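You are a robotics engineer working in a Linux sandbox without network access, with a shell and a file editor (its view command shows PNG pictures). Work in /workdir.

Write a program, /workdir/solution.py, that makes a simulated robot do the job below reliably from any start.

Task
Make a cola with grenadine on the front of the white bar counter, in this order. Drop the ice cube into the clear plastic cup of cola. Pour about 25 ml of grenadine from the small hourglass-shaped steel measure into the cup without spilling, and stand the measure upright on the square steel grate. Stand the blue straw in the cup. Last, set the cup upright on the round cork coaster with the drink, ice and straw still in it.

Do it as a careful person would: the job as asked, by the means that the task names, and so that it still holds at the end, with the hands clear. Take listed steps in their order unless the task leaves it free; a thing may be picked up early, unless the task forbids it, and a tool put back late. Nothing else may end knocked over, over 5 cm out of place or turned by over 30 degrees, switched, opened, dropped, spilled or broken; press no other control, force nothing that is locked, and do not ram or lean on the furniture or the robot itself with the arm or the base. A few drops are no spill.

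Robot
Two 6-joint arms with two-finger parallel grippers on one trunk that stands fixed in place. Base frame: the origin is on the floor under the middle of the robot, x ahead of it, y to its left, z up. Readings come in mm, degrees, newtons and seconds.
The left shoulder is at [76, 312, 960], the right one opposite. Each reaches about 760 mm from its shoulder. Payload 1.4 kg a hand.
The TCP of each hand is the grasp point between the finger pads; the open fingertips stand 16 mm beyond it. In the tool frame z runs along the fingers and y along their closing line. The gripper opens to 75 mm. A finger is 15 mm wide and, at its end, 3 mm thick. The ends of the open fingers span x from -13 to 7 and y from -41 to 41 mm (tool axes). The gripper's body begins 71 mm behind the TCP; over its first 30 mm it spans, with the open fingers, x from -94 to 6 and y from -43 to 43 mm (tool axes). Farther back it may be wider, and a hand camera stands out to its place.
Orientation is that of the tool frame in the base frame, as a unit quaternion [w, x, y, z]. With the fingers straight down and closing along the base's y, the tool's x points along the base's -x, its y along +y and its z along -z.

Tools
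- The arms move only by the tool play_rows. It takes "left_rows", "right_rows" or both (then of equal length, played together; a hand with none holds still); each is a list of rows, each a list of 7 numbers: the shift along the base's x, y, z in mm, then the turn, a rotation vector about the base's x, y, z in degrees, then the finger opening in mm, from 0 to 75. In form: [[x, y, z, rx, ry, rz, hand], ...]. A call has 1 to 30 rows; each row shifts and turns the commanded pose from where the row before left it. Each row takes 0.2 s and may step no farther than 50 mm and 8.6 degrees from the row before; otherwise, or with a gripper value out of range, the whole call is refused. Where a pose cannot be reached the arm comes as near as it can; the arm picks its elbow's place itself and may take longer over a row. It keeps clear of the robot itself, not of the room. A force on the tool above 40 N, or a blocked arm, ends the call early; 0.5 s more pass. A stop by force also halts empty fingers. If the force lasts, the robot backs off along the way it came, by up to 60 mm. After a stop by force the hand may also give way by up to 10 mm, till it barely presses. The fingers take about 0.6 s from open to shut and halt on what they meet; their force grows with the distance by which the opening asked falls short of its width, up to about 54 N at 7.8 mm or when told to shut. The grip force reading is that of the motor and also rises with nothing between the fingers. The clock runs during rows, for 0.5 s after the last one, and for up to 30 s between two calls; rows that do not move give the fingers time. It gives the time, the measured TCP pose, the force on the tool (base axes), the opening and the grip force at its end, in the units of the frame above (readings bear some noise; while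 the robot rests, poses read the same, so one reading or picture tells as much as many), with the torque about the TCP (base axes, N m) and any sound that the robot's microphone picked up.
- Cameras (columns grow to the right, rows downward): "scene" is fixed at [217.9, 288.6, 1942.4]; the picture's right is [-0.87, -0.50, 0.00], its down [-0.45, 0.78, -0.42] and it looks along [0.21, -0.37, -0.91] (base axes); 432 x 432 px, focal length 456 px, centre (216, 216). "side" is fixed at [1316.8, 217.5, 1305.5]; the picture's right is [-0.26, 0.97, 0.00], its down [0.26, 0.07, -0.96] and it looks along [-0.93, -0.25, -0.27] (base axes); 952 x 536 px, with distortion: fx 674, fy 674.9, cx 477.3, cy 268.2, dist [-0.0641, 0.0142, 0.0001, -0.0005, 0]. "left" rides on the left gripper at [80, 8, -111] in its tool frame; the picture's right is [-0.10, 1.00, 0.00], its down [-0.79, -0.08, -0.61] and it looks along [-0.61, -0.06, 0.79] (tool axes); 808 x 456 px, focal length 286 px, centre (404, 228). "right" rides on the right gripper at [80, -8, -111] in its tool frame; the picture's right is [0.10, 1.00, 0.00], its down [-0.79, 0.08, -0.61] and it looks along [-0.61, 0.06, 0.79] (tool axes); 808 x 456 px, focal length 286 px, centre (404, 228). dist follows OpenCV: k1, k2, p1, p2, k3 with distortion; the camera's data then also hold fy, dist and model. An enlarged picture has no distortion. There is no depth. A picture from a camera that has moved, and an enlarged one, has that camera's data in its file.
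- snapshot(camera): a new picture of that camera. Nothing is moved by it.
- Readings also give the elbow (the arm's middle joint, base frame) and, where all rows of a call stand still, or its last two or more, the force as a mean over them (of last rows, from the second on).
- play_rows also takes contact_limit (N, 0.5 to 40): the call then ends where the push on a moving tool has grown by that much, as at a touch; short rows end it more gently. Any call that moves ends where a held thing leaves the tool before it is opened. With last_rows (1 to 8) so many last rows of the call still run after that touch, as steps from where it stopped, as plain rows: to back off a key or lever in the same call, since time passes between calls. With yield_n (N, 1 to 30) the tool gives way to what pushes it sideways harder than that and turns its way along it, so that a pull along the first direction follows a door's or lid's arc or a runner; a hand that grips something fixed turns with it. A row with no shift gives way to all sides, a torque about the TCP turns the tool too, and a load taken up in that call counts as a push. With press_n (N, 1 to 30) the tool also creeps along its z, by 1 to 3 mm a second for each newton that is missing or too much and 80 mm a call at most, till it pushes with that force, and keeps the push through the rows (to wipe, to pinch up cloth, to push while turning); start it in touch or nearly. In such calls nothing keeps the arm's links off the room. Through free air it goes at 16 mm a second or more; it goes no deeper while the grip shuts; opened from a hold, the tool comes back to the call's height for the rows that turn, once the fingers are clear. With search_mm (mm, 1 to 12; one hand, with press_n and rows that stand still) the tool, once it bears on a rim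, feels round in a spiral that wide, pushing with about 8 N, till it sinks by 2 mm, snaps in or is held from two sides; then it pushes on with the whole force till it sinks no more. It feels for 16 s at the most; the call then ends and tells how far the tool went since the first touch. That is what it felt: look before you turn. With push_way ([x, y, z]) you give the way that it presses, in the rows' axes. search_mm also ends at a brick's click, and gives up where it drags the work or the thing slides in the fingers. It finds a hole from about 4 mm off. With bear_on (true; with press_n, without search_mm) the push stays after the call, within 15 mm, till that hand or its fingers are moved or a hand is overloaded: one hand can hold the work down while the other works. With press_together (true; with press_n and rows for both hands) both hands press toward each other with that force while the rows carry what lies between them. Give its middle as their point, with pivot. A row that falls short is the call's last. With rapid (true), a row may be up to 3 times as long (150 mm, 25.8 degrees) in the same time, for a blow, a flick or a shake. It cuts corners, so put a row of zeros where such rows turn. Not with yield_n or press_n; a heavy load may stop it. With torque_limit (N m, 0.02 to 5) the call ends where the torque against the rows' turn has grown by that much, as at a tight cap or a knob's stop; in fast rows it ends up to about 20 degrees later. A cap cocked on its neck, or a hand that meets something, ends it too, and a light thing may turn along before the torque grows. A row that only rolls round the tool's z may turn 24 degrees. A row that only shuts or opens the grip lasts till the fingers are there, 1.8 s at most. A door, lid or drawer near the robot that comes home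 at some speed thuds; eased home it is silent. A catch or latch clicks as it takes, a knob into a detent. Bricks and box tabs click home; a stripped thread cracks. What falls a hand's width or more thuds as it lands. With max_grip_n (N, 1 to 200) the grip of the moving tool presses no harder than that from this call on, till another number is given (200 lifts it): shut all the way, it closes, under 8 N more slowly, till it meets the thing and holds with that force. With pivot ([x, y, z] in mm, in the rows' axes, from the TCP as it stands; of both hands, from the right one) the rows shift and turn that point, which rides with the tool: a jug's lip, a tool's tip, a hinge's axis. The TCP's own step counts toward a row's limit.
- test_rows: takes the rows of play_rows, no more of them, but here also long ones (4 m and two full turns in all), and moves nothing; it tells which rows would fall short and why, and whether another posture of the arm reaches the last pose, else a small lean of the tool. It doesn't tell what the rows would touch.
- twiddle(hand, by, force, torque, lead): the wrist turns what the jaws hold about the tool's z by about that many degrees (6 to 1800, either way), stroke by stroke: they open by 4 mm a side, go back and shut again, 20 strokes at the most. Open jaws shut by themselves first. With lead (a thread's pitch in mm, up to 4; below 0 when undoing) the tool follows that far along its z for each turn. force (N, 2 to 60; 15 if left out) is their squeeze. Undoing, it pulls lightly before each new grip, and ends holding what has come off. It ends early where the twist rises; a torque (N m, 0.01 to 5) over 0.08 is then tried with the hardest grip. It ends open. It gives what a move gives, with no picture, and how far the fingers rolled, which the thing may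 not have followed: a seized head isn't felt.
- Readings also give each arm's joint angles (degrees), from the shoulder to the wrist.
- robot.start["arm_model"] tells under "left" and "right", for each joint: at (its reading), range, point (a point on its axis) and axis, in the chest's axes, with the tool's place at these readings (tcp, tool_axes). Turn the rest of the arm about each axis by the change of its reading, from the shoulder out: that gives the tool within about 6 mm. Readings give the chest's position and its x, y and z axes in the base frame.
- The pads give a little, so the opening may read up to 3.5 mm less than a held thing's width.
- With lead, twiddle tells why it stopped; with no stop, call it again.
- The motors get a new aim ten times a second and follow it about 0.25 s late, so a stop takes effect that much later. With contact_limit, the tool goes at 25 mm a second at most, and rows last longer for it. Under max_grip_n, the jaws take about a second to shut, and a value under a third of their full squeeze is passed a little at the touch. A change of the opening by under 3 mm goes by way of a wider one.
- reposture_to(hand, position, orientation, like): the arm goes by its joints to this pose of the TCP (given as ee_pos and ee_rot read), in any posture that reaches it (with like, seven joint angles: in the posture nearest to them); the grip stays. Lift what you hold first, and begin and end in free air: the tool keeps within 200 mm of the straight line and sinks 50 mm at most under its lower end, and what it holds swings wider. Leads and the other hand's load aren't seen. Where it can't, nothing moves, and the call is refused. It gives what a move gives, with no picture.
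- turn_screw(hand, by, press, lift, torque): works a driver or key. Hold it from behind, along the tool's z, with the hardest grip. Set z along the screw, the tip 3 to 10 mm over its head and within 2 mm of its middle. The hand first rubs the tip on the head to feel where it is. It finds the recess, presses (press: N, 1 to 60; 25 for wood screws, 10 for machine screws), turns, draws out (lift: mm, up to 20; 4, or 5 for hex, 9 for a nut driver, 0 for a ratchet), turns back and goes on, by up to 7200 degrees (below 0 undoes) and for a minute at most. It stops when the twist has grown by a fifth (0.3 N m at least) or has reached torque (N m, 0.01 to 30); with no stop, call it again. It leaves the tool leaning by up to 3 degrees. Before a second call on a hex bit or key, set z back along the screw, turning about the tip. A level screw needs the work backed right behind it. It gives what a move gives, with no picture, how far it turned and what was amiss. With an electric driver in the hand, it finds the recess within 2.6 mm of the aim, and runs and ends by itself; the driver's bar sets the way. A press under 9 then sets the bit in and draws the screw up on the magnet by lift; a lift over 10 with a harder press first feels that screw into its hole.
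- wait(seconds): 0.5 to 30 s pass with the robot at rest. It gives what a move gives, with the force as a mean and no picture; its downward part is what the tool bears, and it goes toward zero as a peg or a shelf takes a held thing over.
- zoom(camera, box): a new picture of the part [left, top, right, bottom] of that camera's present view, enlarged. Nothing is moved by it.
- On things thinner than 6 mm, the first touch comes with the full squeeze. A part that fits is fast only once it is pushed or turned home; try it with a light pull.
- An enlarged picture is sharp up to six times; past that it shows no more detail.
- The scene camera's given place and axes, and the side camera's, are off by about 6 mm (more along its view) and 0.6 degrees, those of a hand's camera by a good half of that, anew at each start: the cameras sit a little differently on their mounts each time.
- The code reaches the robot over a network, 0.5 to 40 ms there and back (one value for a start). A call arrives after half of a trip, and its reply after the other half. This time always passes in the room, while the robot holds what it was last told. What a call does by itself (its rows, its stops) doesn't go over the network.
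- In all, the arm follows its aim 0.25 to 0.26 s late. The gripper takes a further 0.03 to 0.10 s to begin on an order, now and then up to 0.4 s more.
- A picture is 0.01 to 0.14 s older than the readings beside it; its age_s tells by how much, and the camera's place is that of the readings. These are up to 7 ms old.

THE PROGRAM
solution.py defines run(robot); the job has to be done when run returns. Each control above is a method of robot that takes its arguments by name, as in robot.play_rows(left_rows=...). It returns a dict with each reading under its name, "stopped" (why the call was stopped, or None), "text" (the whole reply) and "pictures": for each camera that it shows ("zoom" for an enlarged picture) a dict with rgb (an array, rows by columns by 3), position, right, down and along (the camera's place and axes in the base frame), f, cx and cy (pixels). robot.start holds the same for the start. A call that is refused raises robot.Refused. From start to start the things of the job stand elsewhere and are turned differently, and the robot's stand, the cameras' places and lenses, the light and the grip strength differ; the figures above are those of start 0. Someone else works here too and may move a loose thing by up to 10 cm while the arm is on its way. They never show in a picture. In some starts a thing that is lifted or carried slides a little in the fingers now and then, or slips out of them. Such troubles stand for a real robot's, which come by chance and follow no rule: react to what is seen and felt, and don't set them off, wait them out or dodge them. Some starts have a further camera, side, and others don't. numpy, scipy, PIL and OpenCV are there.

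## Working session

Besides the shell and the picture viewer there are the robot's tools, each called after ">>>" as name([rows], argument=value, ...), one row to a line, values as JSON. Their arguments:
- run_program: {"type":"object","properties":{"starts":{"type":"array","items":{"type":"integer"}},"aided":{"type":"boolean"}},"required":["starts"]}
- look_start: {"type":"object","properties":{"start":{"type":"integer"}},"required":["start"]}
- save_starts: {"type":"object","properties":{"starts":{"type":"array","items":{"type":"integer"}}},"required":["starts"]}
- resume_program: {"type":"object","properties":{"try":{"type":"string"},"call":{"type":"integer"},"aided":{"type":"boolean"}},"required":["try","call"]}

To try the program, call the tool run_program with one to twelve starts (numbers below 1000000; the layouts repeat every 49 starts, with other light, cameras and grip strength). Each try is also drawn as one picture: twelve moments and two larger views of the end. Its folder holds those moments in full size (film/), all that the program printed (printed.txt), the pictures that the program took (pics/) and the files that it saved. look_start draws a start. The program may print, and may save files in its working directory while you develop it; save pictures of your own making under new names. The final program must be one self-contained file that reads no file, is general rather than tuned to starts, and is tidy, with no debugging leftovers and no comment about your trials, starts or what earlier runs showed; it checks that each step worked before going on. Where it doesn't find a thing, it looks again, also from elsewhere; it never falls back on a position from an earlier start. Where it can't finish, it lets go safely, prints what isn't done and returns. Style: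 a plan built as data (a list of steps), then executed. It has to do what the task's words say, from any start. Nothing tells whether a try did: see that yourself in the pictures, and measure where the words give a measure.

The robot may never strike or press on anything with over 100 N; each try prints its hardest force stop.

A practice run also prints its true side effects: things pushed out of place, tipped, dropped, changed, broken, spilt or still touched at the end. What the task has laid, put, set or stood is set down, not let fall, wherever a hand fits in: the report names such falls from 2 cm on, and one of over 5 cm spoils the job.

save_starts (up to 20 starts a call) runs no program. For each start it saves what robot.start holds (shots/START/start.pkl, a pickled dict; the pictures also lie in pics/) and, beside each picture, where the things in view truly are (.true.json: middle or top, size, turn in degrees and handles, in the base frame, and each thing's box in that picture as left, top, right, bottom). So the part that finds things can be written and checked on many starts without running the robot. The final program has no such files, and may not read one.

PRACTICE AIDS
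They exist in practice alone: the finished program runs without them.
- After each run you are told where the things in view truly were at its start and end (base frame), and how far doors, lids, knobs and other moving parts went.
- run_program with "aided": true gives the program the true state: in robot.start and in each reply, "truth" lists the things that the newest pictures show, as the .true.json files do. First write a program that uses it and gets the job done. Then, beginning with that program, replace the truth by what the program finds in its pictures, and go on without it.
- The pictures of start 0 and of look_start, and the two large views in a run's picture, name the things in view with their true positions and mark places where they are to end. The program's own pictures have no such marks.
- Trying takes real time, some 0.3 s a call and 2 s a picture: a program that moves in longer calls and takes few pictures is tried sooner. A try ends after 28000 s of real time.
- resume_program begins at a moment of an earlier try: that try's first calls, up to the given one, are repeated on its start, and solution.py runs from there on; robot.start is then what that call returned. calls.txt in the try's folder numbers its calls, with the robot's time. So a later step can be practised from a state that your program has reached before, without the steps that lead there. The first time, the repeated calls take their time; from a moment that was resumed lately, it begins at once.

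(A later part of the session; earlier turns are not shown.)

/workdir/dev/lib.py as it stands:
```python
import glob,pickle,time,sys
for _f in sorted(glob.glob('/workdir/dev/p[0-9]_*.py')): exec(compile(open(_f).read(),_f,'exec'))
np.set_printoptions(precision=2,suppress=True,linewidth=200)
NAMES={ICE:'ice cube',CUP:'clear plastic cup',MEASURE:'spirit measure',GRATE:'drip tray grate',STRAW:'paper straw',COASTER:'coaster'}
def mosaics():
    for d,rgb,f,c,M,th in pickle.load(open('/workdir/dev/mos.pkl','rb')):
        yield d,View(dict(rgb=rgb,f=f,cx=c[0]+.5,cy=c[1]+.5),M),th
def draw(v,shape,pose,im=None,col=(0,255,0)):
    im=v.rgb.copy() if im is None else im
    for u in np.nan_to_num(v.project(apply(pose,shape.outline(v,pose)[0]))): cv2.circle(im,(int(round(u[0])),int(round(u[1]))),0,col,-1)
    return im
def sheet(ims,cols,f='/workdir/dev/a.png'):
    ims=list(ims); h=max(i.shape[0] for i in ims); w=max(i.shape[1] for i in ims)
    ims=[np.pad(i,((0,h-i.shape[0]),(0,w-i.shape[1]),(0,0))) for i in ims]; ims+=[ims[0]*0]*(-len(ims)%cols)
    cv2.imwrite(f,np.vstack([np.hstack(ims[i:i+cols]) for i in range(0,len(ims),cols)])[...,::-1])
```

View /workdir/dev/a.png

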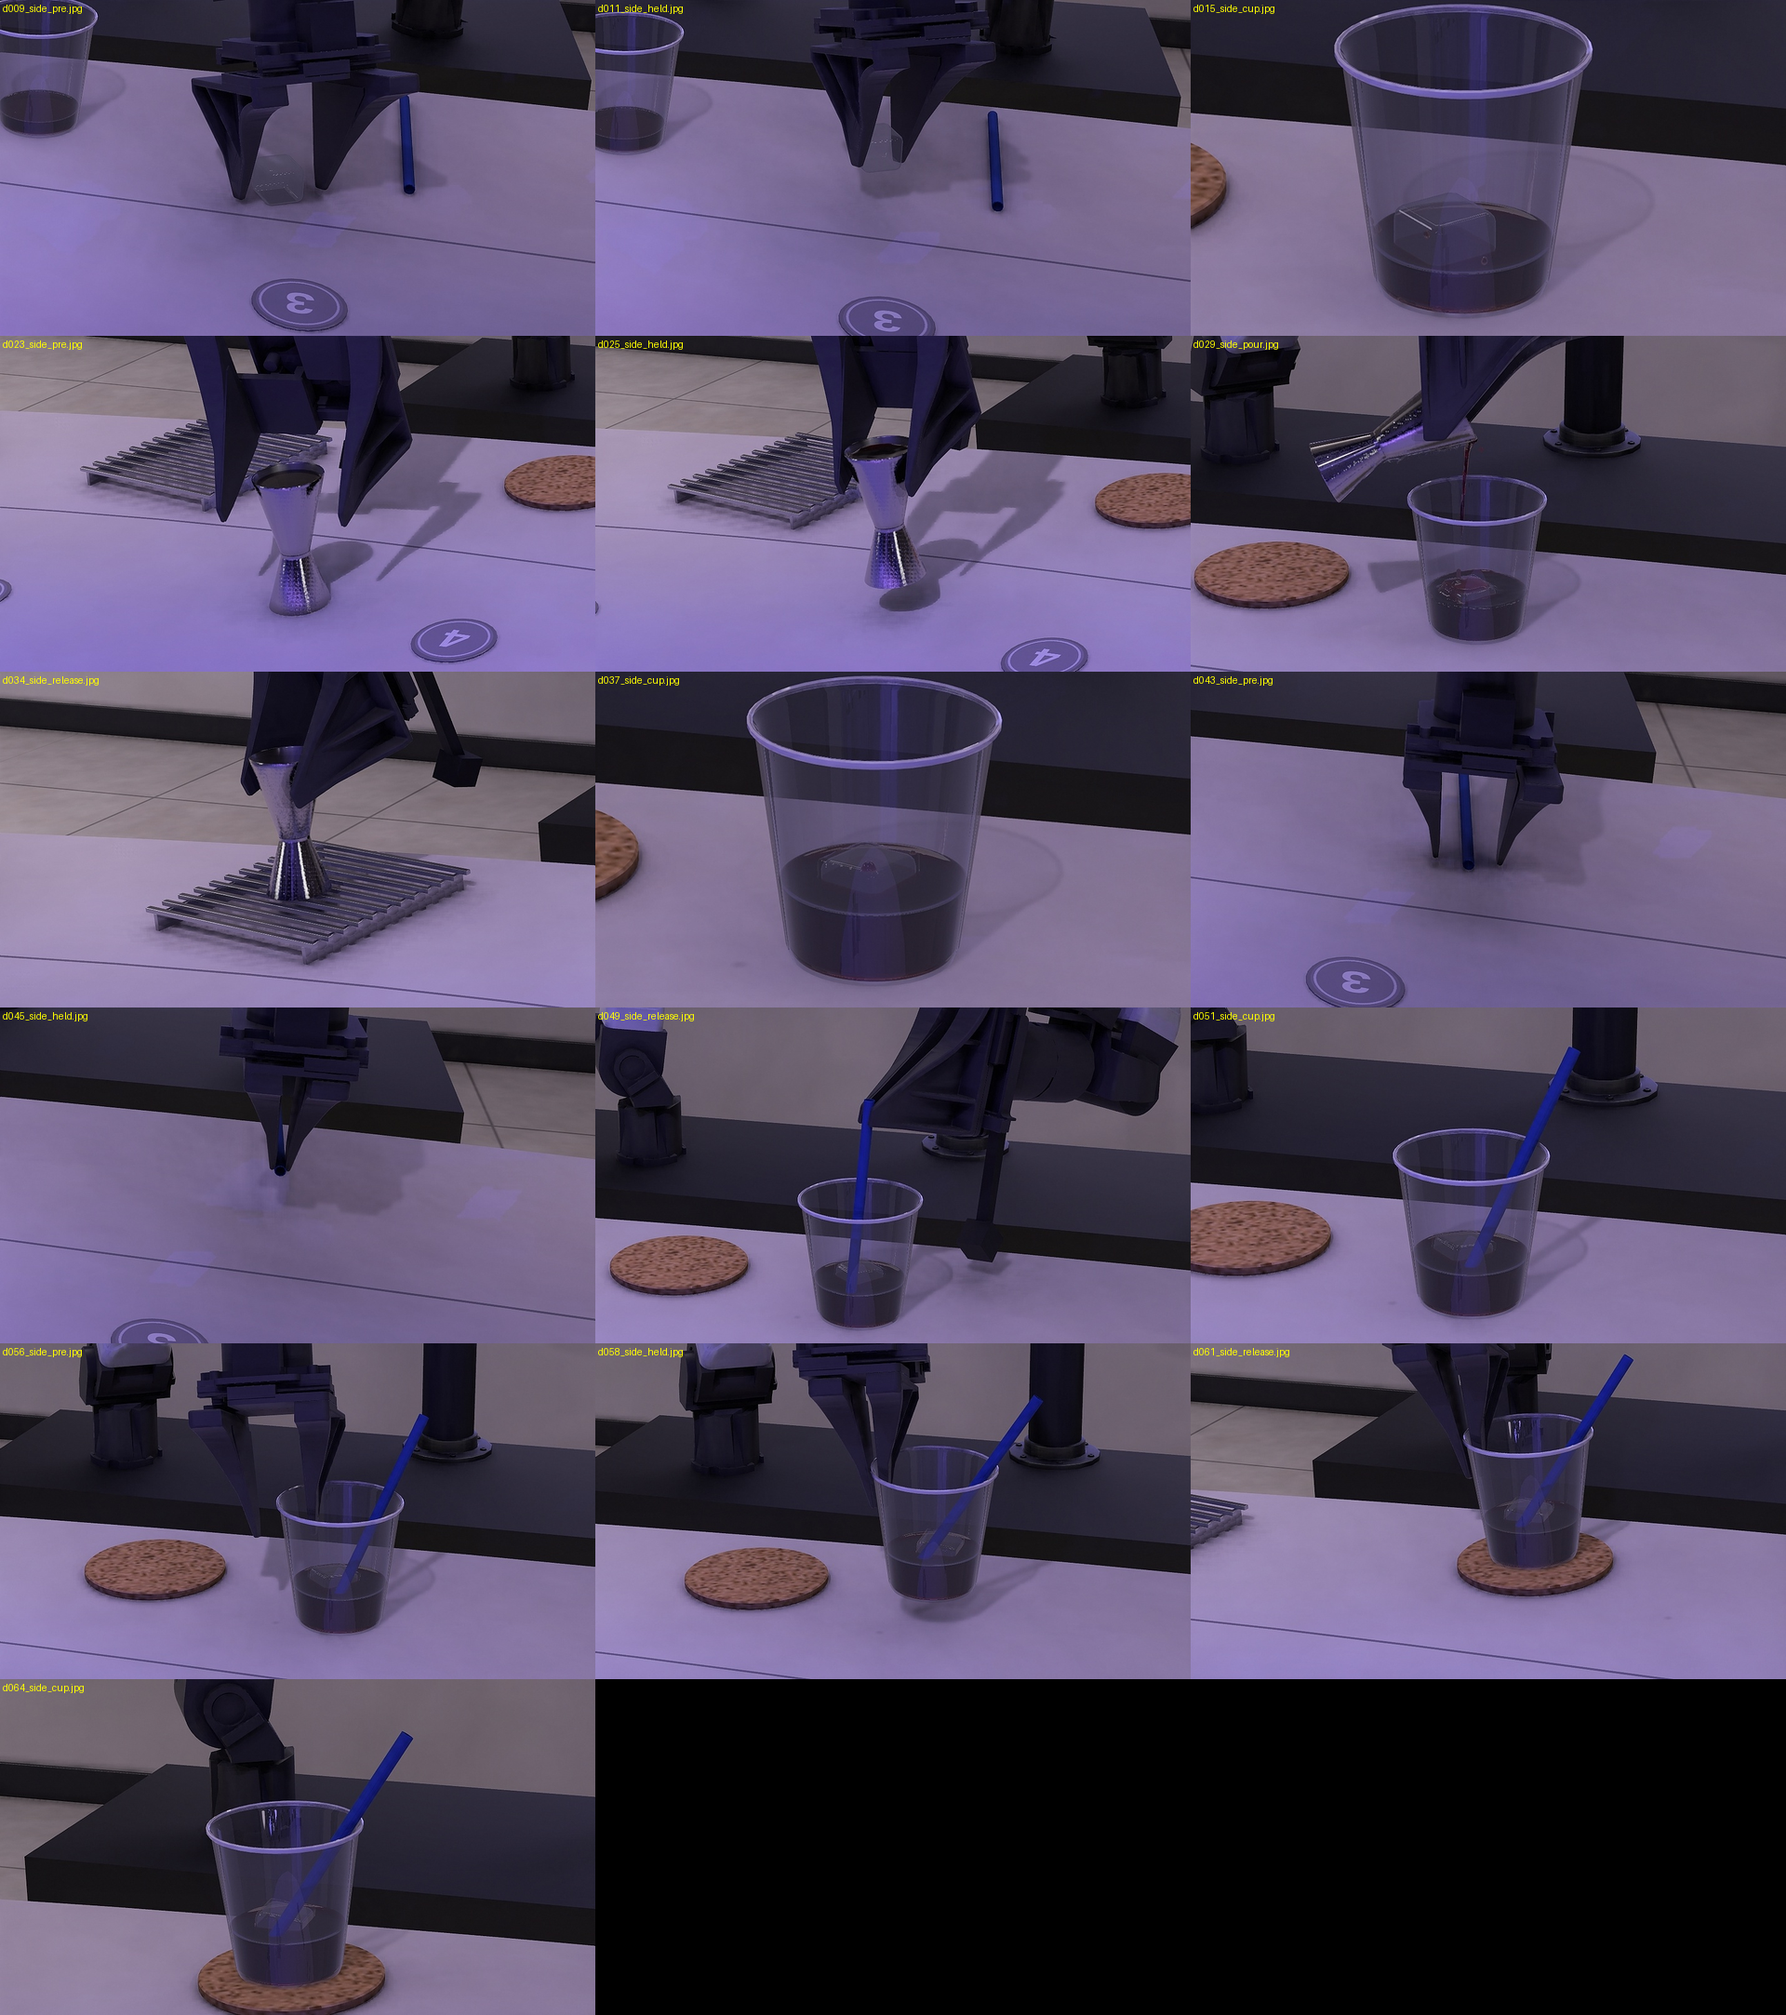

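```bash
cd /workdir/dev; cat > t21.py <<'E'
from lib import *
K=pickle.load(open(sys.argv[1],'rb'))
ims=[]
for i,k in enumerate(K):
    if k['tag']=='scene' and i in eval(sys.argv[2]):
        im=np.clip(k['rgb']*1.4,0,255).astype(np.uint8).copy(); cv2.putText(im,f"{i} t{k['t']:.0f}",(5,20),0,.6,(255,255,0),1); ims.append(im)
print([(i,k['tag'],int(k['t'])) for i,k in enumerate(K) if k['tag'] in('scene','hand')])
sheet(ims,5)
E
rm -f a.png; python t21.py ../runs/013_start0/keep.pkl "[1,2,12,15,25,29,31,32,36,44,45,46,49,57,58,59,43]"
```

```text
[(0, 'scene', 79), (1, 'scene', 79), (2, 'scene', 79), (3, 'scene', 79), (4, 'scene', 79), (5, 'scene', 79), (6, 'hand', 85), (7, 'hand', 88), (9, 'hand', 98), (11, 'hand', 103), (12, 'scene', 117), (14, 'scene', 117), (15, 'scene', 117), (16, 'scene', 117), (17, 'scene', 117), (18, 'scene', 117), (19, 'hand', 123), (20, 'hand', 125), (22, 'hand', 133), (24, 'hand', 139), (25, 'scene', 139), (27, 'hand', 154), (28, 'hand', 172), (29, 'scene', 172), (31, 'scene', 187), (32, 'scene', 187), (34, 'scene', 187), (35, 'scene', 187), (36, 'scene', 187), (37, 'hand', 192), (38, 'hand', 195), (40, 'hand', 207), (42, 'hand', 214), (43, 'scene', 214), (45, 'scene', 234), (46, 'scene', 234), (48, 'scene', 234), (49, 'scene', 234), (50, 'hand', 240), (51, 'hand', 243), (53, 'hand', 253), (55, 'hand', 257), (57, 'scene', 275), (58, 'scene', 275), (59, 'scene', 275)]
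```

View /workdir/dev/a.png

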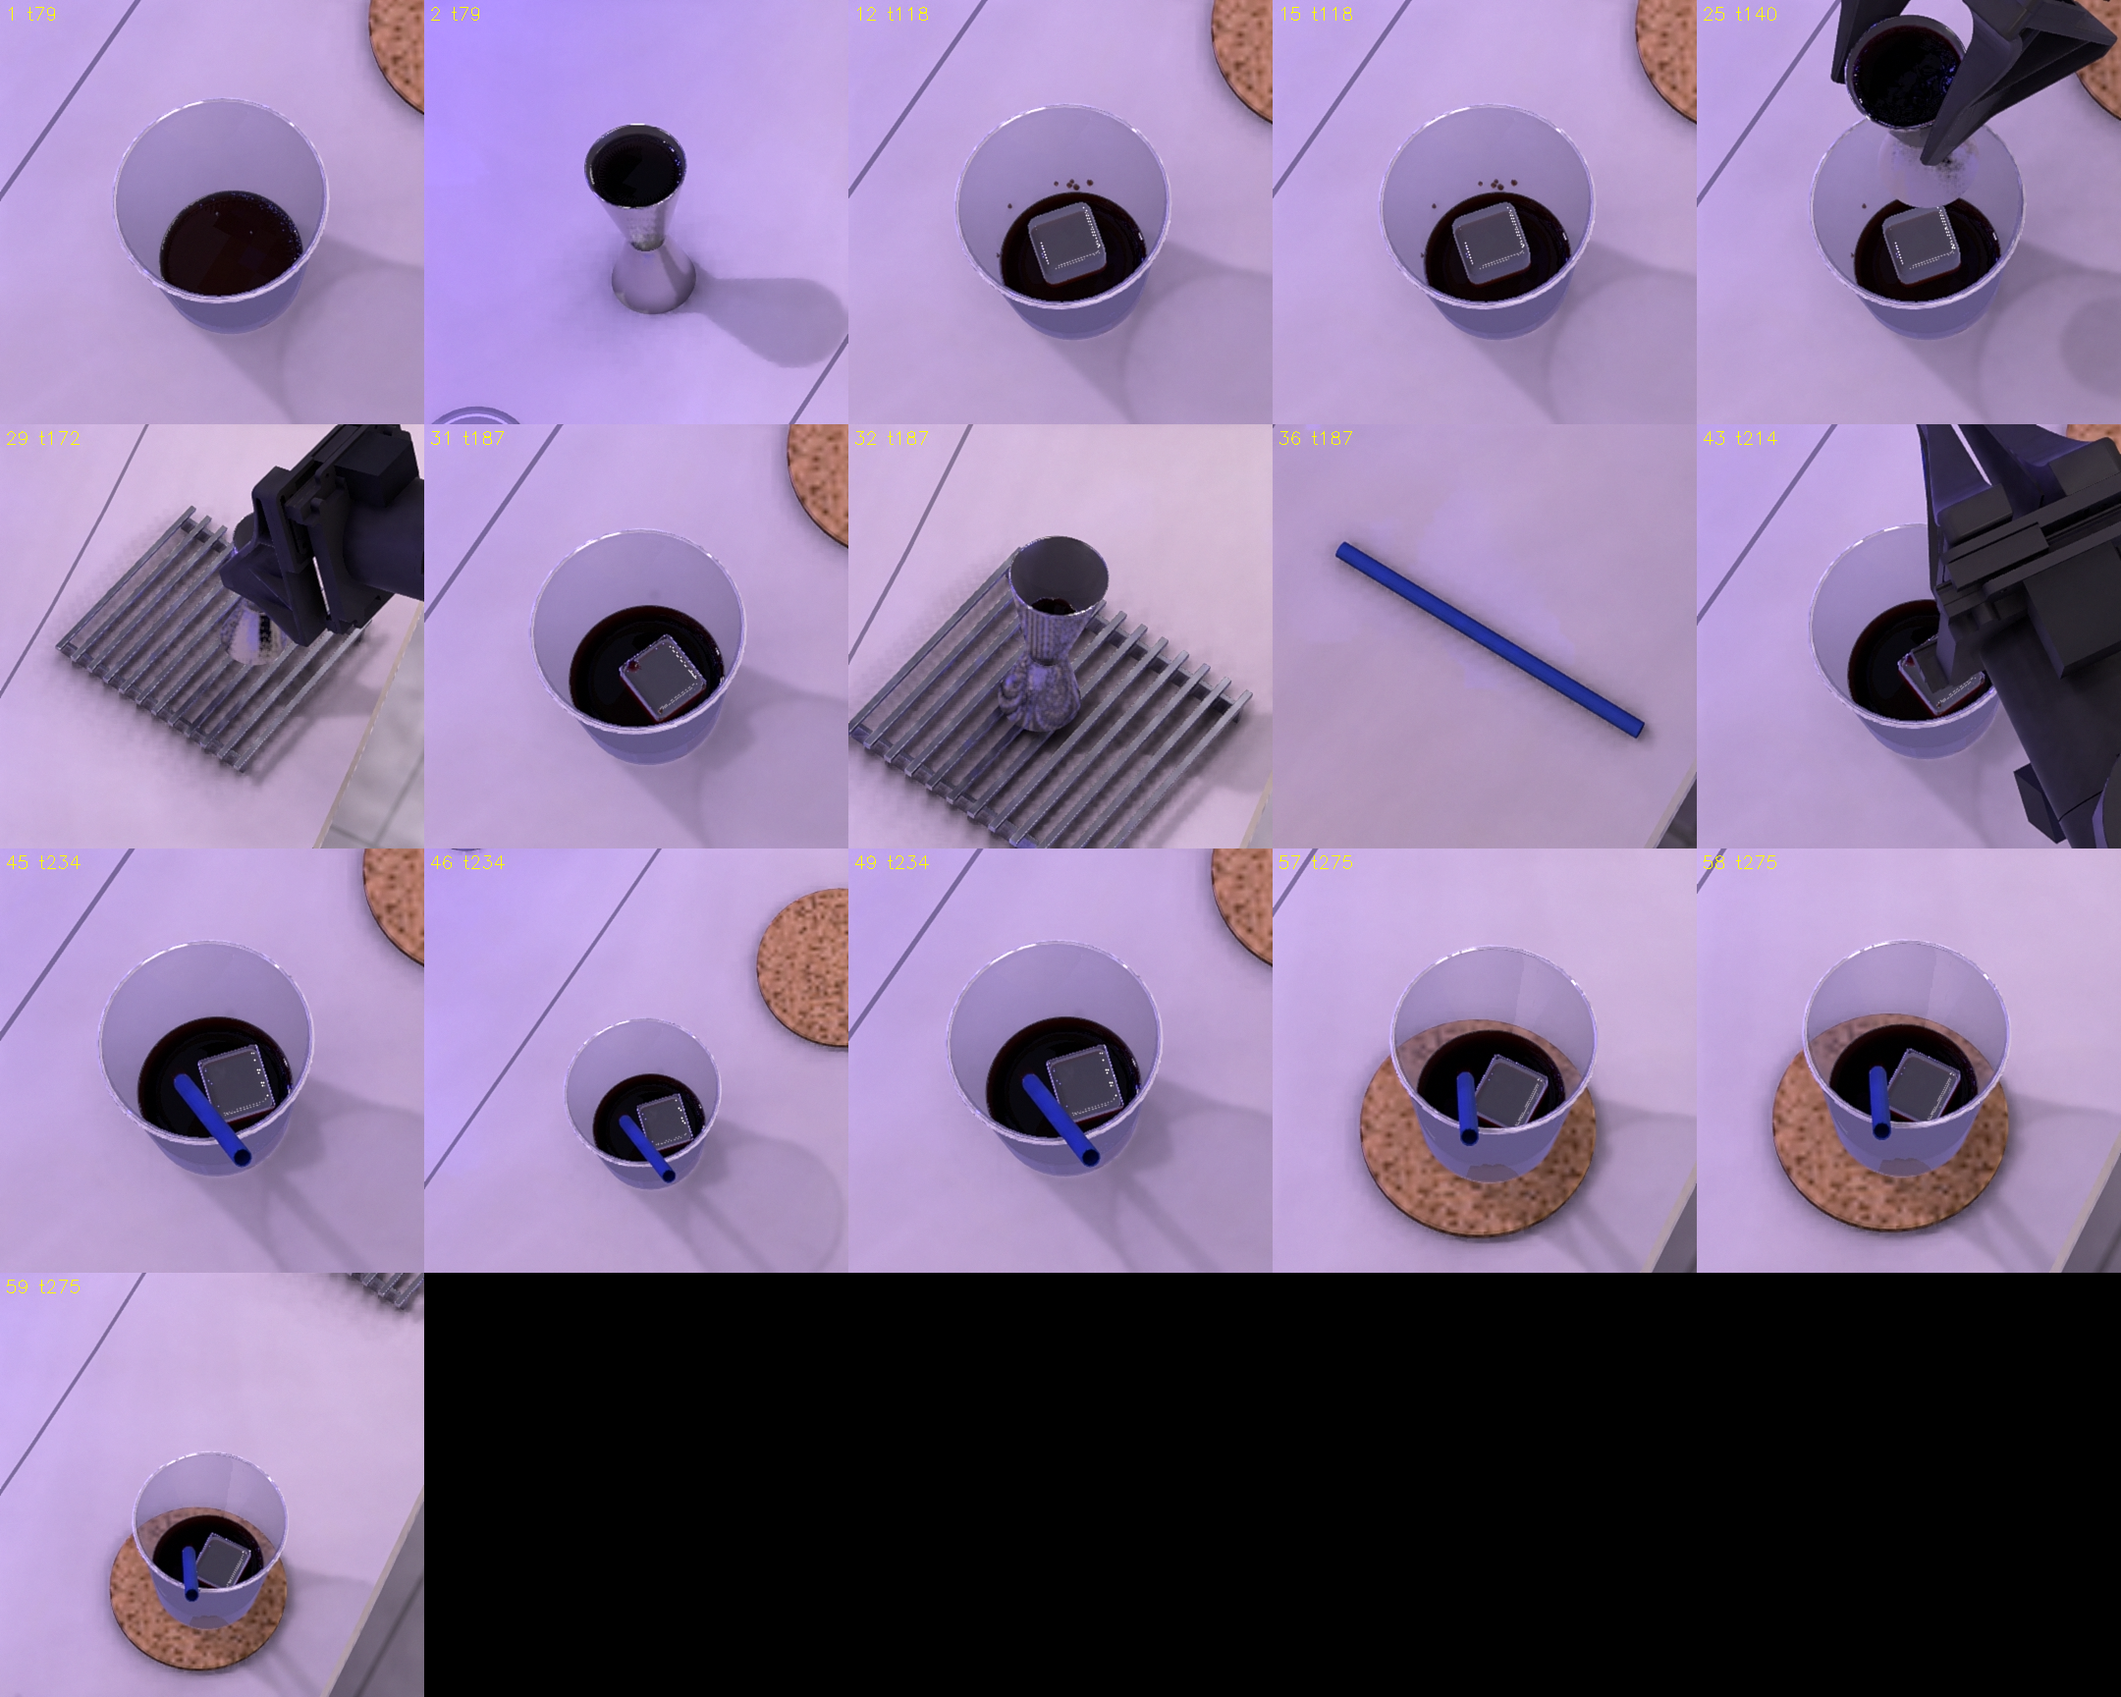

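```bash
cd /workdir/dev; wc -l *.py; cat p1_geometry.py p2_vision.py
```

```text
    85 align.py
   149 dbg.py
    21 e1.py
    37 e2.py
    35 e3.py
    33 fit.py
    54 harness.py
    38 kin.py
    23 level.py
    15 lib.py
    15 mont.py
   158 old_photometric.py
   176 p1_geometry.py
   276 p2_vision.py
   149 p3_calib.py
   242 p4_arm.py
   149 p5_bar.py
   186 p6_ways.py
   240 p7_task.py
    22 summ.py
     6 t1.py
    20 t10.py
    10 t11.py
    20 t12.py
    36 t13.py
    22 t14.py
    14 t15.py
    33 t16.py
     9 t17.py
    24 t18.py
    25 t19.py
    20 t2.py
     4 t20.py
     8 t21.py
     9 t3.py
    12 t4.py
    17 t5.py
    11 t6.py
    15 t7.py
    16 t8.py
    12 t9.py
    14 tile.py
    25 vis.py
    12 x1.py
    23 x2.py
  2520 total
"""Make a cola with grenadine: ice, grenadine, straw, and the cup onto the coaster.

Lengths are in mm and angles in degrees. Poses are 4 x 4 matrices in the base frame,
and most functions take whole stacks of them.
"""
import itertools
from collections.abc import Callable
from contextlib import suppress
from dataclasses import dataclass
from functools import cached_property

import cv2
import numpy as np
from scipy.optimize import least_squares
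from scipy.spatial.transform import Rotation

X, Y, Z = range(3)
UP = np.array([0.0, 0.0, 1.0])
SIDES = ("left", "right")
COUNTER = 900.0
RANDOM = np.random.default_rng(0)


class Setback(Exception):
    """A step went wrong in a way that another attempt may mend."""


# ---------------------------------------------------------------- geometry

def about(axis, angle):
    """Turn about a coordinate axis."""
    angle = np.radians(angle)
    pose = np.tile(np.eye(4), np.shape(angle) + (1, 1))
    i, j = (axis + 1) % 3, (axis + 2) % 3
    pose[..., i, i] = pose[..., j, j] = np.cos(angle)
    pose[..., j, i], pose[..., i, j] = np.sin(angle), -np.sin(angle)
    return pose


def shift(offset):
    pose = np.tile(np.eye(4), np.shape(offset)[:-1] + (1, 1))
    pose[..., :3, 3] = offset
    return pose


def motion(six):
    """Pose from a shift and a rotation vector."""
    six = np.asarray(six, float)
    pose = shift(six[..., :3])
    turns = Rotation.from_rotvec(six[..., 3:].reshape(-1, 3), degrees=True)
    pose[..., :3, :3] = turns.as_matrix().reshape(six.shape[:-1] + (3, 3))
    return pose


def pointing(heading, pitch):
    """The tool's attitude with its fingers level, pointing this way and so far below the horizon."""
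    return about(Z, heading) @ about(Y, 90 + pitch)


def place(pose):
    return pose[..., :3, 3]


def apply(pose, points):
    return points @ np.swapaxes(pose[..., :3, :3], -1, -2) + pose[..., None, :3, 3]


def difference(new, old):
    """Shift and rotation vector, in base axes, that lead from old to new."""
    turn = new[..., :3, :3] @ np.swapaxes(old[..., :3, :3], -1, -2)
    vector = Rotation.from_matrix(turn.reshape(-1, 3, 3)).as_rotvec(degrees=True)
    return np.concatenate([place(new) - place(old), vector.reshape(turn.shape[:-1])], -1)


def moved(pose, six):
    """The inverse of difference."""
    result = motion(six) @ pose
    result[..., :3, 3] = place(pose) + np.asarray(six)[..., :3]
    return result


def length(vector):
    return np.linalg.norm(vector, axis=-1)


def bearing(vector):
    return np.degrees(np.arctan2(vector[..., Y], vector[..., X]))


def grid(*choices):
    """Every combination of some lists of numbers, as one array for each list."""
    return [np.ravel(axis).astype(float) for axis in np.meshgrid(*choices, indexing="ij")]


def vectors(x, y, z):
    return np.stack(np.broadcast_arrays(x, y, z), -1).astype(float)


def climb(score, cover, tries, rounds):
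    """The offset that maximises score, found by sampling from a covariance and narrowing it."""
    mean, least = np.zeros(len(cover)), cover / 2500
    for _ in range(rounds):
        offsets = RANDOM.multivariate_normal(mean, cover, tries, check_valid="ignore")
        best = offsets[np.argsort(-score(offsets))[:max(15, tries // 50)]]
        mean, cover = best.mean(0), 1.4 * np.cov(best.T) + least
    return mean, cover


# -------------------------------------------------------------- kinematics

UPPER_ARM, FOREARM, FOREARM_BEND, WRIST, SHOULDER = 264.0, 252.24, 13.76, 73.9, 20.0
TOOL = np.array([44.0, 0.0, 166.4])
JOINT_AXES = (Z, Y, Y, Y, X, Z)
JOINT_LOW = np.array([-148.0, -88.0, FOREARM_BEND + 12, -88.0, 2.0, -118.0])
JOINT_HIGH = np.array([173.0, 118.0, 175.0, 88.0, 178.0, 118.0])
LINK_MASSES = ((1, (0, 0, 130), 1.3), (2, (-40, 0, 130), 1.0), (3, (0, 0, 40), 0.45),
               (4, (0, 0, 20), 0.4), (5, (0, 0, 80), 0.7))


class Chain:
    """The kinematics of one arm."""

    def __init__(self, side, chest):
        self.mirror = mirror = 1 if side == "right" else -1
        self.signs = np.array([mirror, 1, 1, 1, mirror, mirror])
        self.root = np.asarray(chest, float) + (60, -300 * mirror, 0)

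    def frames(self, joints):
        """The frame after each joint, and the tool's."""
        angles = (np.asarray(joints, float) - (0, 0, 0, 0, 90, 0)) * self.signs
        bend = np.radians(FOREARM_BEND)
        links = (self.root, (SHOULDER, 0, 0), (0, 0, UPPER_ARM),
                 (-FOREARM * np.sin(bend), 0, FOREARM * np.cos(bend)), (0, 0, WRIST), (0, 0, 0))
        frames = [np.eye(4)]
        for index, (link, axis) in enumerate(zip(links, JOINT_AXES)):
            frames.append(frames[-1] @ shift(link) @ about(axis, angles[..., index]))
        return frames[1:] + [frames[-1] @ shift(TOOL)]

    def tool(self, joints):
        return self.frames(joints)[-1]

    def solve(self, pose):
        """Joint angles for a pose of the tool; NaN where it is too far."""
        wrist = place(pose) - pose[..., :3, :3] @ TOOL - self.root
        swing = bearing(wrist)
        local = about(Z, -swing) @ pose
        yaw = np.degrees(np.arcsin(np.clip(-local[..., 1, 2], -1, 1)))
        pitch = np.arctan2(local[..., 0, 2], local[..., 2, 2]) % (2 * np.pi)
        rest = about(X, -yaw) @ about(Y, -np.degrees(pitch)) @ local
        out = length(wrist[..., :2]) - SHOULDER - WRIST * np.sin(pitch)
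        up = wrist[..., 2] - WRIST * np.cos(pitch)
        cosine = (out ** 2 + up ** 2 - UPPER_ARM ** 2 - FOREARM ** 2) / (2 * UPPER_ARM * FOREARM)
        bend = np.arccos(np.where(np.abs(cosine) <= 1, cosine, np.nan))
        shoulder = np.degrees(np.arctan2(out, up) - np.arctan2(
            FOREARM * np.sin(bend), UPPER_ARM + FOREARM * np.cos(bend)))
        elbow = np.degrees(bend) + FOREARM_BEND
        angles = np.stack([swing, shoulder, elbow, np.degrees(pitch) - shoulder - elbow,
                           yaw, bearing(rest[..., :2, 0])], -1)
        return angles * self.signs + (0, 0, 0, 0, 90, 0)

    def torques(self, joints):
        """What gravity exerts on each joint, in N m."""
        frames = self.frames(joints)
        torques = np.zeros(np.shape(joints))
        for link, centre, mass in LINK_MASSES:
            point = apply(frames[link], np.array([centre], float))[..., 0, :]
            for joint in range(link + 1):
                moment = np.cross(point - place(frames[joint]), -9.81e-3 * mass * UP)
                torques[..., joint] += (moment * frames[joint][..., :3, JOINT_AXES[joint]]).sum(-1)
        return torques * self.signs


def joint_room(joints):
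    """Degrees left to the nearest joint limit; negative where the pose can't be reached."""
    return np.nan_to_num(np.minimum(joints - JOINT_LOW, JOINT_HIGH - joints).min(-1), nan=-99)


# ------------------------------------------------------------------ shapes

def ring(radius, height, count=36):
    angle = np.linspace(0, 2 * np.pi, count + 1)
    return np.c_[radius * np.cos(angle), radius * np.sin(angle), np.full(count + 1, height)]


def cone(*sections):
    return np.vstack([ring(radius, height) for radius, height in sections])


def block(size, rounding=0.0):
    """Points whose hull is a box with rounded edges that stands on the origin."""
    ways = np.array([way for way in itertools.product((-1, 0, 1), repeat=3) if any(way)], float)
    corners = np.array(list(itertools.product((-1, 1), repeat=3))) * (np.divide(size, 2) - rounding)
    ball = rounding * ways / length(ways)[:, None]
    return (corners[:, None] + ball).reshape(-1, 3) + UP * size[Z] / 2


def along_line(line, count):
    """Evenly spread points on a polyline, and its direction there."""
    steps = np.diff(line, axis=0) + 1e-9
    way = np.r_[0, np.cumsum(length(steps))]
    stations = (np.arange(count) + 0.5) / count * way[-1]
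    index = np.searchsorted(way, stations) - 1
    directions = steps[index] / length(steps[index])[:, None]
    return line[index] + directions * (stations - way[index])[:, None], directions


@dataclass(frozen=True, eq=False)
class Shape:
    """A thing, in a frame at the middle of its foot."""
    name: str
    solids: tuple           # convex point clouds
    lines: tuple = ()       # edges that show besides their silhouettes
    profile: tuple = ()     # of a round thing: its wall as a line of (radius, height)
    symmetry: float = 0     # of an angular thing: the turn after which it looks the same

    @cached_property
    def cloud(self):
        return np.vstack(self.solids)

    @cached_property
    def height(self):
        return self.cloud[:, Z].max()

    @cached_property
    def probes(self):
        """Points on its surface, for finding what it would bump into."""
        if self.profile:
            wall = np.array(self.profile, float)
            return np.vstack([ring(radius, height, 10) for radius, height in np.r_[wall, along_line(wall, 8)[0]]])
        half = self.cloud.max(0)
        return np.array(list(itertools.product(np.linspace(-half[X], half[X], int(half[X] / 6)),
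                                               (-half[Y], half[Y]), (0, half[Z]))))

    def distance(self, points):
        """How far points in its frame are from it."""
        if not self.profile:
            middle = UP * self.height / 2
            beyond = np.abs(points - middle) - (self.cloud.max(0) - middle)
            return length(np.maximum(beyond, 0)) + np.minimum(beyond.max(-1), 0)
        radius, height, squares = np.hypot(points[..., X], points[..., Y]), points[..., Z], []
        for (r0, z0), (r1, z1) in zip(self.profile, self.profile[1:]):
            dr, dz = r1 - r0, z1 - z0
            share = np.clip(((radius - r0) * dr + (height - z0) * dz) / (dr * dr + dz * dz), 0, 1)
            squares.append((radius - r0 - share * dr) ** 2 + (height - z0 - share * dz) ** 2)
        return np.sqrt(np.min(squares, 0))

    def outline(self, view, pose):
        """Points and directions of the edges that a view shows."""
        lines = list(self.lines)
        for solid in self.solids:
            pixels = np.nan_to_num(view.project(apply(pose, solid))).astype(np.float32)
            hull = cv2.convexHull(pixels, returnPoints=False).ravel()
            lines.append(solid[np.r_[hull, hull[0]]])
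        pieces = [along_line(line, 160 // len(lines)) for line in lines]
        return [np.vstack(part) for part in zip(*pieces)]


CUP_HEIGHT, CUP_LIP, CUP_WALL, CUP_FOOT = 82.0, 41.5, 38.4, 29.0
MEASURE_HEIGHT, MEASURE_RIM, MEASURE_WAIST, MEASURE_FOOT = 88.0, 21.7, (9.0, 36.0), 19.0
ICE_SIZE, STRAW_LENGTH, STRAW_WIDTH = 25.0, 150.0, 7.0

ICE = Shape("ice cube", (block((26, 26, 24), 4),), symmetry=90)
CUP = Shape("cup", (cone((CUP_FOOT, 1), (CUP_WALL, 79), (CUP_LIP, 81)),), (ring(CUP_LIP - 1, 81),),
            ((0, 0), (CUP_FOOT, 0), (CUP_WALL, CUP_HEIGHT - 1), (CUP_LIP, CUP_HEIGHT - 1)))
MEASURE = Shape("measure", (cone((MEASURE_FOOT, 0), MEASURE_WAIST), cone(MEASURE_WAIST, (MEASURE_RIM, MEASURE_HEIGHT))),
                (ring(MEASURE_RIM - 0.5, MEASURE_HEIGHT),),
                ((MEASURE_FOOT, 0), MEASURE_WAIST, (MEASURE_RIM, MEASURE_HEIGHT), (0, MEASURE_HEIGHT)))
GRATE = Shape("grate", (block((136, 136, 14)),), symmetry=90)
STRAW = Shape("straw", (block((STRAW_LENGTH, STRAW_WIDTH, STRAW_WIDTH), 3.3),), symmetry=180)
COASTER = Shape("coaster", (cone((50, 0), (50, 6)),), profile=((50, 0), (50, 6), (0, 6)))


# ------------------------------------------------------------------ vision

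def blur(image, sigma):
    return cv2.GaussianBlur(image, (0, 0), sigma)


def sample(image, pixels, mode=cv2.INTER_LINEAR):
    pixels = np.nan_to_num(pixels, nan=-9).astype(np.float32)
    return cv2.remap(image, pixels[..., 0], pixels[..., 1], mode)


def edge_field(logs, free):
    """Edge directions as doubled angles, of length 1 on clear edges and 0 on plain ground."""
    smooth = blur(logs, 0.9)
    dx, dy = (cv2.Sobel(smooth, cv2.CV_32F, *order, scale=1 / 8) for order in ((1, 0), (0, 1)))
    power = (dx * dx + dy * dy).sum(2)
    scale = free / (power + 5 * np.median(power) + 1e-4)
    return np.dstack([(dy * dy - dx * dx).sum(2) * scale, -2 * (dx * dy).sum(2) * scale])


class View:
    """A picture with its camera. free marks the pixels that the robot doesn't cover."""

    def __init__(self, picture, pose):
        self.rgb, self.focal, self.pose = picture["rgb"], picture["f"], pose
        self.centre = np.array([picture["cx"], picture["cy"]]) - 0.5
        self.free = np.ones(self.rgb.shape[:2], np.uint8)
        self._fields = {}

    def pixels(self, local):
        depth = np.where(local[..., 2:] > 5, local[..., 2:], np.nan)
        return self.centre + self.focal * local[..., :2] / depth

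    def project(self, points, pose=None):
        return self.pixels(apply(np.linalg.inv(self.pose if pose is None else pose), points))

    def onto(self, pixels, height, pose=None):
        """Where the rays of these pixels meet a level plane."""
        pose = self.pose if pose is None else pose
        flat = (pixels - self.centre) / self.focal
        rays = np.concatenate([flat, np.ones_like(flat[..., :1])], -1) @ pose[:3, :3].T
        return place(pose) + rays * ((height - pose[Z, 3]) / rays[..., Z])[..., None]

    def cover(self, cloud, mask):
        """Blank the hull of these points in a mask."""
        pixels = self.project(cloud)
        pixels = np.clip(pixels[np.isfinite(pixels).all(1)], -9000, 9000)
        if len(pixels) > 2:
            cv2.fillConvexPoly(mask, cv2.convexHull(pixels.astype(np.int32)), 0)

    @cached_property
    def logs(self):
        return np.log(self.rgb.astype(np.float32) + 8)

    def field(self, sigma):
        """The edge field, smoothed over so many pixels."""
        if sigma not in self._fields:
            field = blur(self.field(0), sigma) if sigma else edge_field(self.logs, self.free)
            self._fields[sigma] = field / (0.15 + 0.85 * length(field)[..., None]) if sigma > 2 else field
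        return self._fields[sigma]

    def agreement(self, outline, poses, sigma):
        """How well an outline at each of these poses lies on the picture's edges, up to 1."""
        points, directions = outline
        local = np.linalg.inv(self.pose) @ poses
        pixels = self.pixels(apply(local, points))
        dx, dy = np.nan_to_num(self.pixels(apply(local, points + directions)) - pixels).transpose(2, 0, 1)
        field = sample(self.field(sigma), pixels)
        match = (field[..., 0] * (dx * dx - dy * dy) + field[..., 1] * 2 * dx * dy) / (dx * dx + dy * dy + 1e-3)
        shown = sample(self.free, pixels, cv2.INTER_NEAREST).sum(1)
        return match.sum(1) / np.maximum(shown, 0.5 * len(points))


def camera_pose(picture):
    """The pose that a picture states for its camera."""
    pose = shift(picture["position"])
    axes = np.array([picture["right"], picture["down"], picture["along"]]).T
    pose[:3, :3] = Rotation.from_matrix(axes).as_matrix()
    return pose


def fit(views, shape, pose, spread, pivot=None):
    """Move a shape, about the pivot's axes, till it matches the views. Gives its pose and score."""
    for stage, (reach, tries) in enumerate(((np.asarray(spread), 900), (np.minimum(spread, 2), 250))):
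        axes = pose if pivot is None else pivot
        outlines = [shape.outline(view, pose) for view in views]
        widths = [view.focal / length(place(pose) - place(view.pose)) for view in views]
        sigmas = [1 if stage else max(1, round(1.5 * width)) for width in widths]

        def poses(offsets):
            return axes @ motion(offsets) @ np.linalg.inv(axes) @ pose

        def score(offsets):
            return np.mean([view.agreement(outline, poses(offsets), sigma)
                            for view, outline, sigma in zip(views, outlines, sigmas)], 0)

        best = climb(score, np.diag(reach) ** 2, tries, 5)[0][None]
        pose, value = poses(best)[0], score(best)[0]
    return pose, value


class TopView:
    """The front of the counter as seen from straight above, made from a view of the scene camera."""
    CORNER, SIZE, STEP = np.array([300.0, -740.0]), (400, 990), 1.5

    def __init__(self, view):
        self.view = view
        cells = np.indices(self.SIZE).transpose(1, 2, 0)
        self.points = np.dstack([self.CORNER + self.STEP * cells, np.full(self.SIZE, COUNTER)])
        self.pixels = view.project(self.points)
        shown = sample(view.free, self.pixels, cv2.INTER_NEAREST)
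        logs = sample(blur(view.logs, 0.6), np.clip(self.pixels, 0, np.array(view.free.shape[::-1]) - 1))
        contrast = logs - cv2.medianBlur(np.uint8(logs * 45), 151) / np.float32(45)
        self.dark, self.warm = -contrast.mean(2), contrast[..., 0] - contrast[..., 2]
        self.edges = edge_field(logs, shown)

    def disc(self, cue, inner, outer):
        """Mean of a cue within a radius, less its mean in a band around that."""
        reach = int(outer / self.STEP) + 1
        radius = length(np.indices((2 * reach + 1,) * 2).T - reach) * self.STEP
        core, band = radius <= inner, (radius > inner + 4) & (radius <= outer)
        return cv2.filter2D(cue.astype(np.float32), -1, core / core.sum() - band / band.sum())

    def square(self, side, slack, turns):
        """How well the four edges of a square, at its best turn, fit around each spot."""
        reach = int(0.75 * side / self.STEP) + 3
        down, right = (np.indices((2 * reach + 1,) * 2) - reach) * self.STEP
        best = np.zeros(self.SIZE, np.float32)
        for start in np.linspace(0, np.pi / 2, turns, endpoint=False):
            fits = []
            for angle in start + np.arange(4) * np.pi / 2:
                along = right * np.cos(angle) + down * np.sin(angle)
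                out = down * np.cos(angle) - right * np.sin(angle)
                kernel = np.exp(-((out - side / 2) / slack) ** 2) * (np.abs(along) < 0.4 * side)
                aligned = self.edges @ np.float32([np.cos(2 * angle), np.sin(2 * angle)])
                fits.append(cv2.filter2D(aligned, -1, kernel / kernel.sum()))
            best = np.maximum(best, np.mean(fits, 0) + np.min(fits, 0))
        return best

    def likeness(self, shape):
        """A map of how much each spot resembles a shape, and the height at which that shows."""
        black = np.clip(self.dark - 0.5, 0, 0.6) / 0.6
        if shape is CUP:
            return self.disc(black, 26, 40), 15
        if shape is MEASURE:
            return self.disc(black, 19, 30), 85
        if shape is COASTER:
            return self.disc(np.clip(self.warm, 0, 0.3) / 0.3, 47, 62), 6
        if shape is STRAW:
            blue = self.disc(np.clip(-self.warm, 0, 0.5) / 0.5, 3, 12)
            return np.tanh(30 * blur(np.clip(blue - 0.15, 0, 1), 27)) / 2, 4
        if shape is GRATE:
            grey = np.clip(blur(self.dark, 2), 0, 0.15) / 0.15
            return self.disc(grey, 68, 110) + self.disc(length(self.edges), 68, 110), 10
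        return self.square(29, 2.5, 6), 12

    def guesses(self, shape, others):
        """The likeliest poses of a shape on the counter, each with its likeness."""
        likeness, height = self.likeness(shape)
        vacant = self.view.free.copy()
        for other, pose in others.items():
            self.view.cover(apply(pose, other.cloud), vacant)
        peaks = np.argwhere((likeness == cv2.dilate(likeness, np.ones((17, 17))))
                            & (sample(vacant, self.pixels, cv2.INTER_NEAREST) > 0))
        for row, column in peaks[np.argsort(-likeness[tuple(peaks.T)])[:6 if shape is ICE else 3]]:
            spot = self.view.onto(self.pixels[row, column], COUNTER + height)
            yield shift((*spot[:2], COUNTER)), likeness[row, column]

    def find(self, shape, others):
        """The best pose of a shape, how well its outline fits there, and its likeness."""
        found = []
        for pose, likeness in self.guesses(shape, others):
            if shape.symmetry:
                turned = pose @ about(Z, np.arange(0, shape.symmetry, 3))
                scores = [self.view.agreement(shape.outline(self.view, one), one[None], 4) for one in turned]
                pose = turned[np.argmax(scores)]
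            spread = {ICE: (5, 5, 0, 0, 0, 15), GRATE: (12, 12, 0, 0, 0, 4), STRAW: (30, 3, 0, 0, 0, 2)}
            found.append((*fit([self.view], shape, pose, spread.get(shape, (5, 5, 0, 0, 0, 0))), likeness))
        return max(found, key=lambda one: one[1] + 0.5 * one[2])
```

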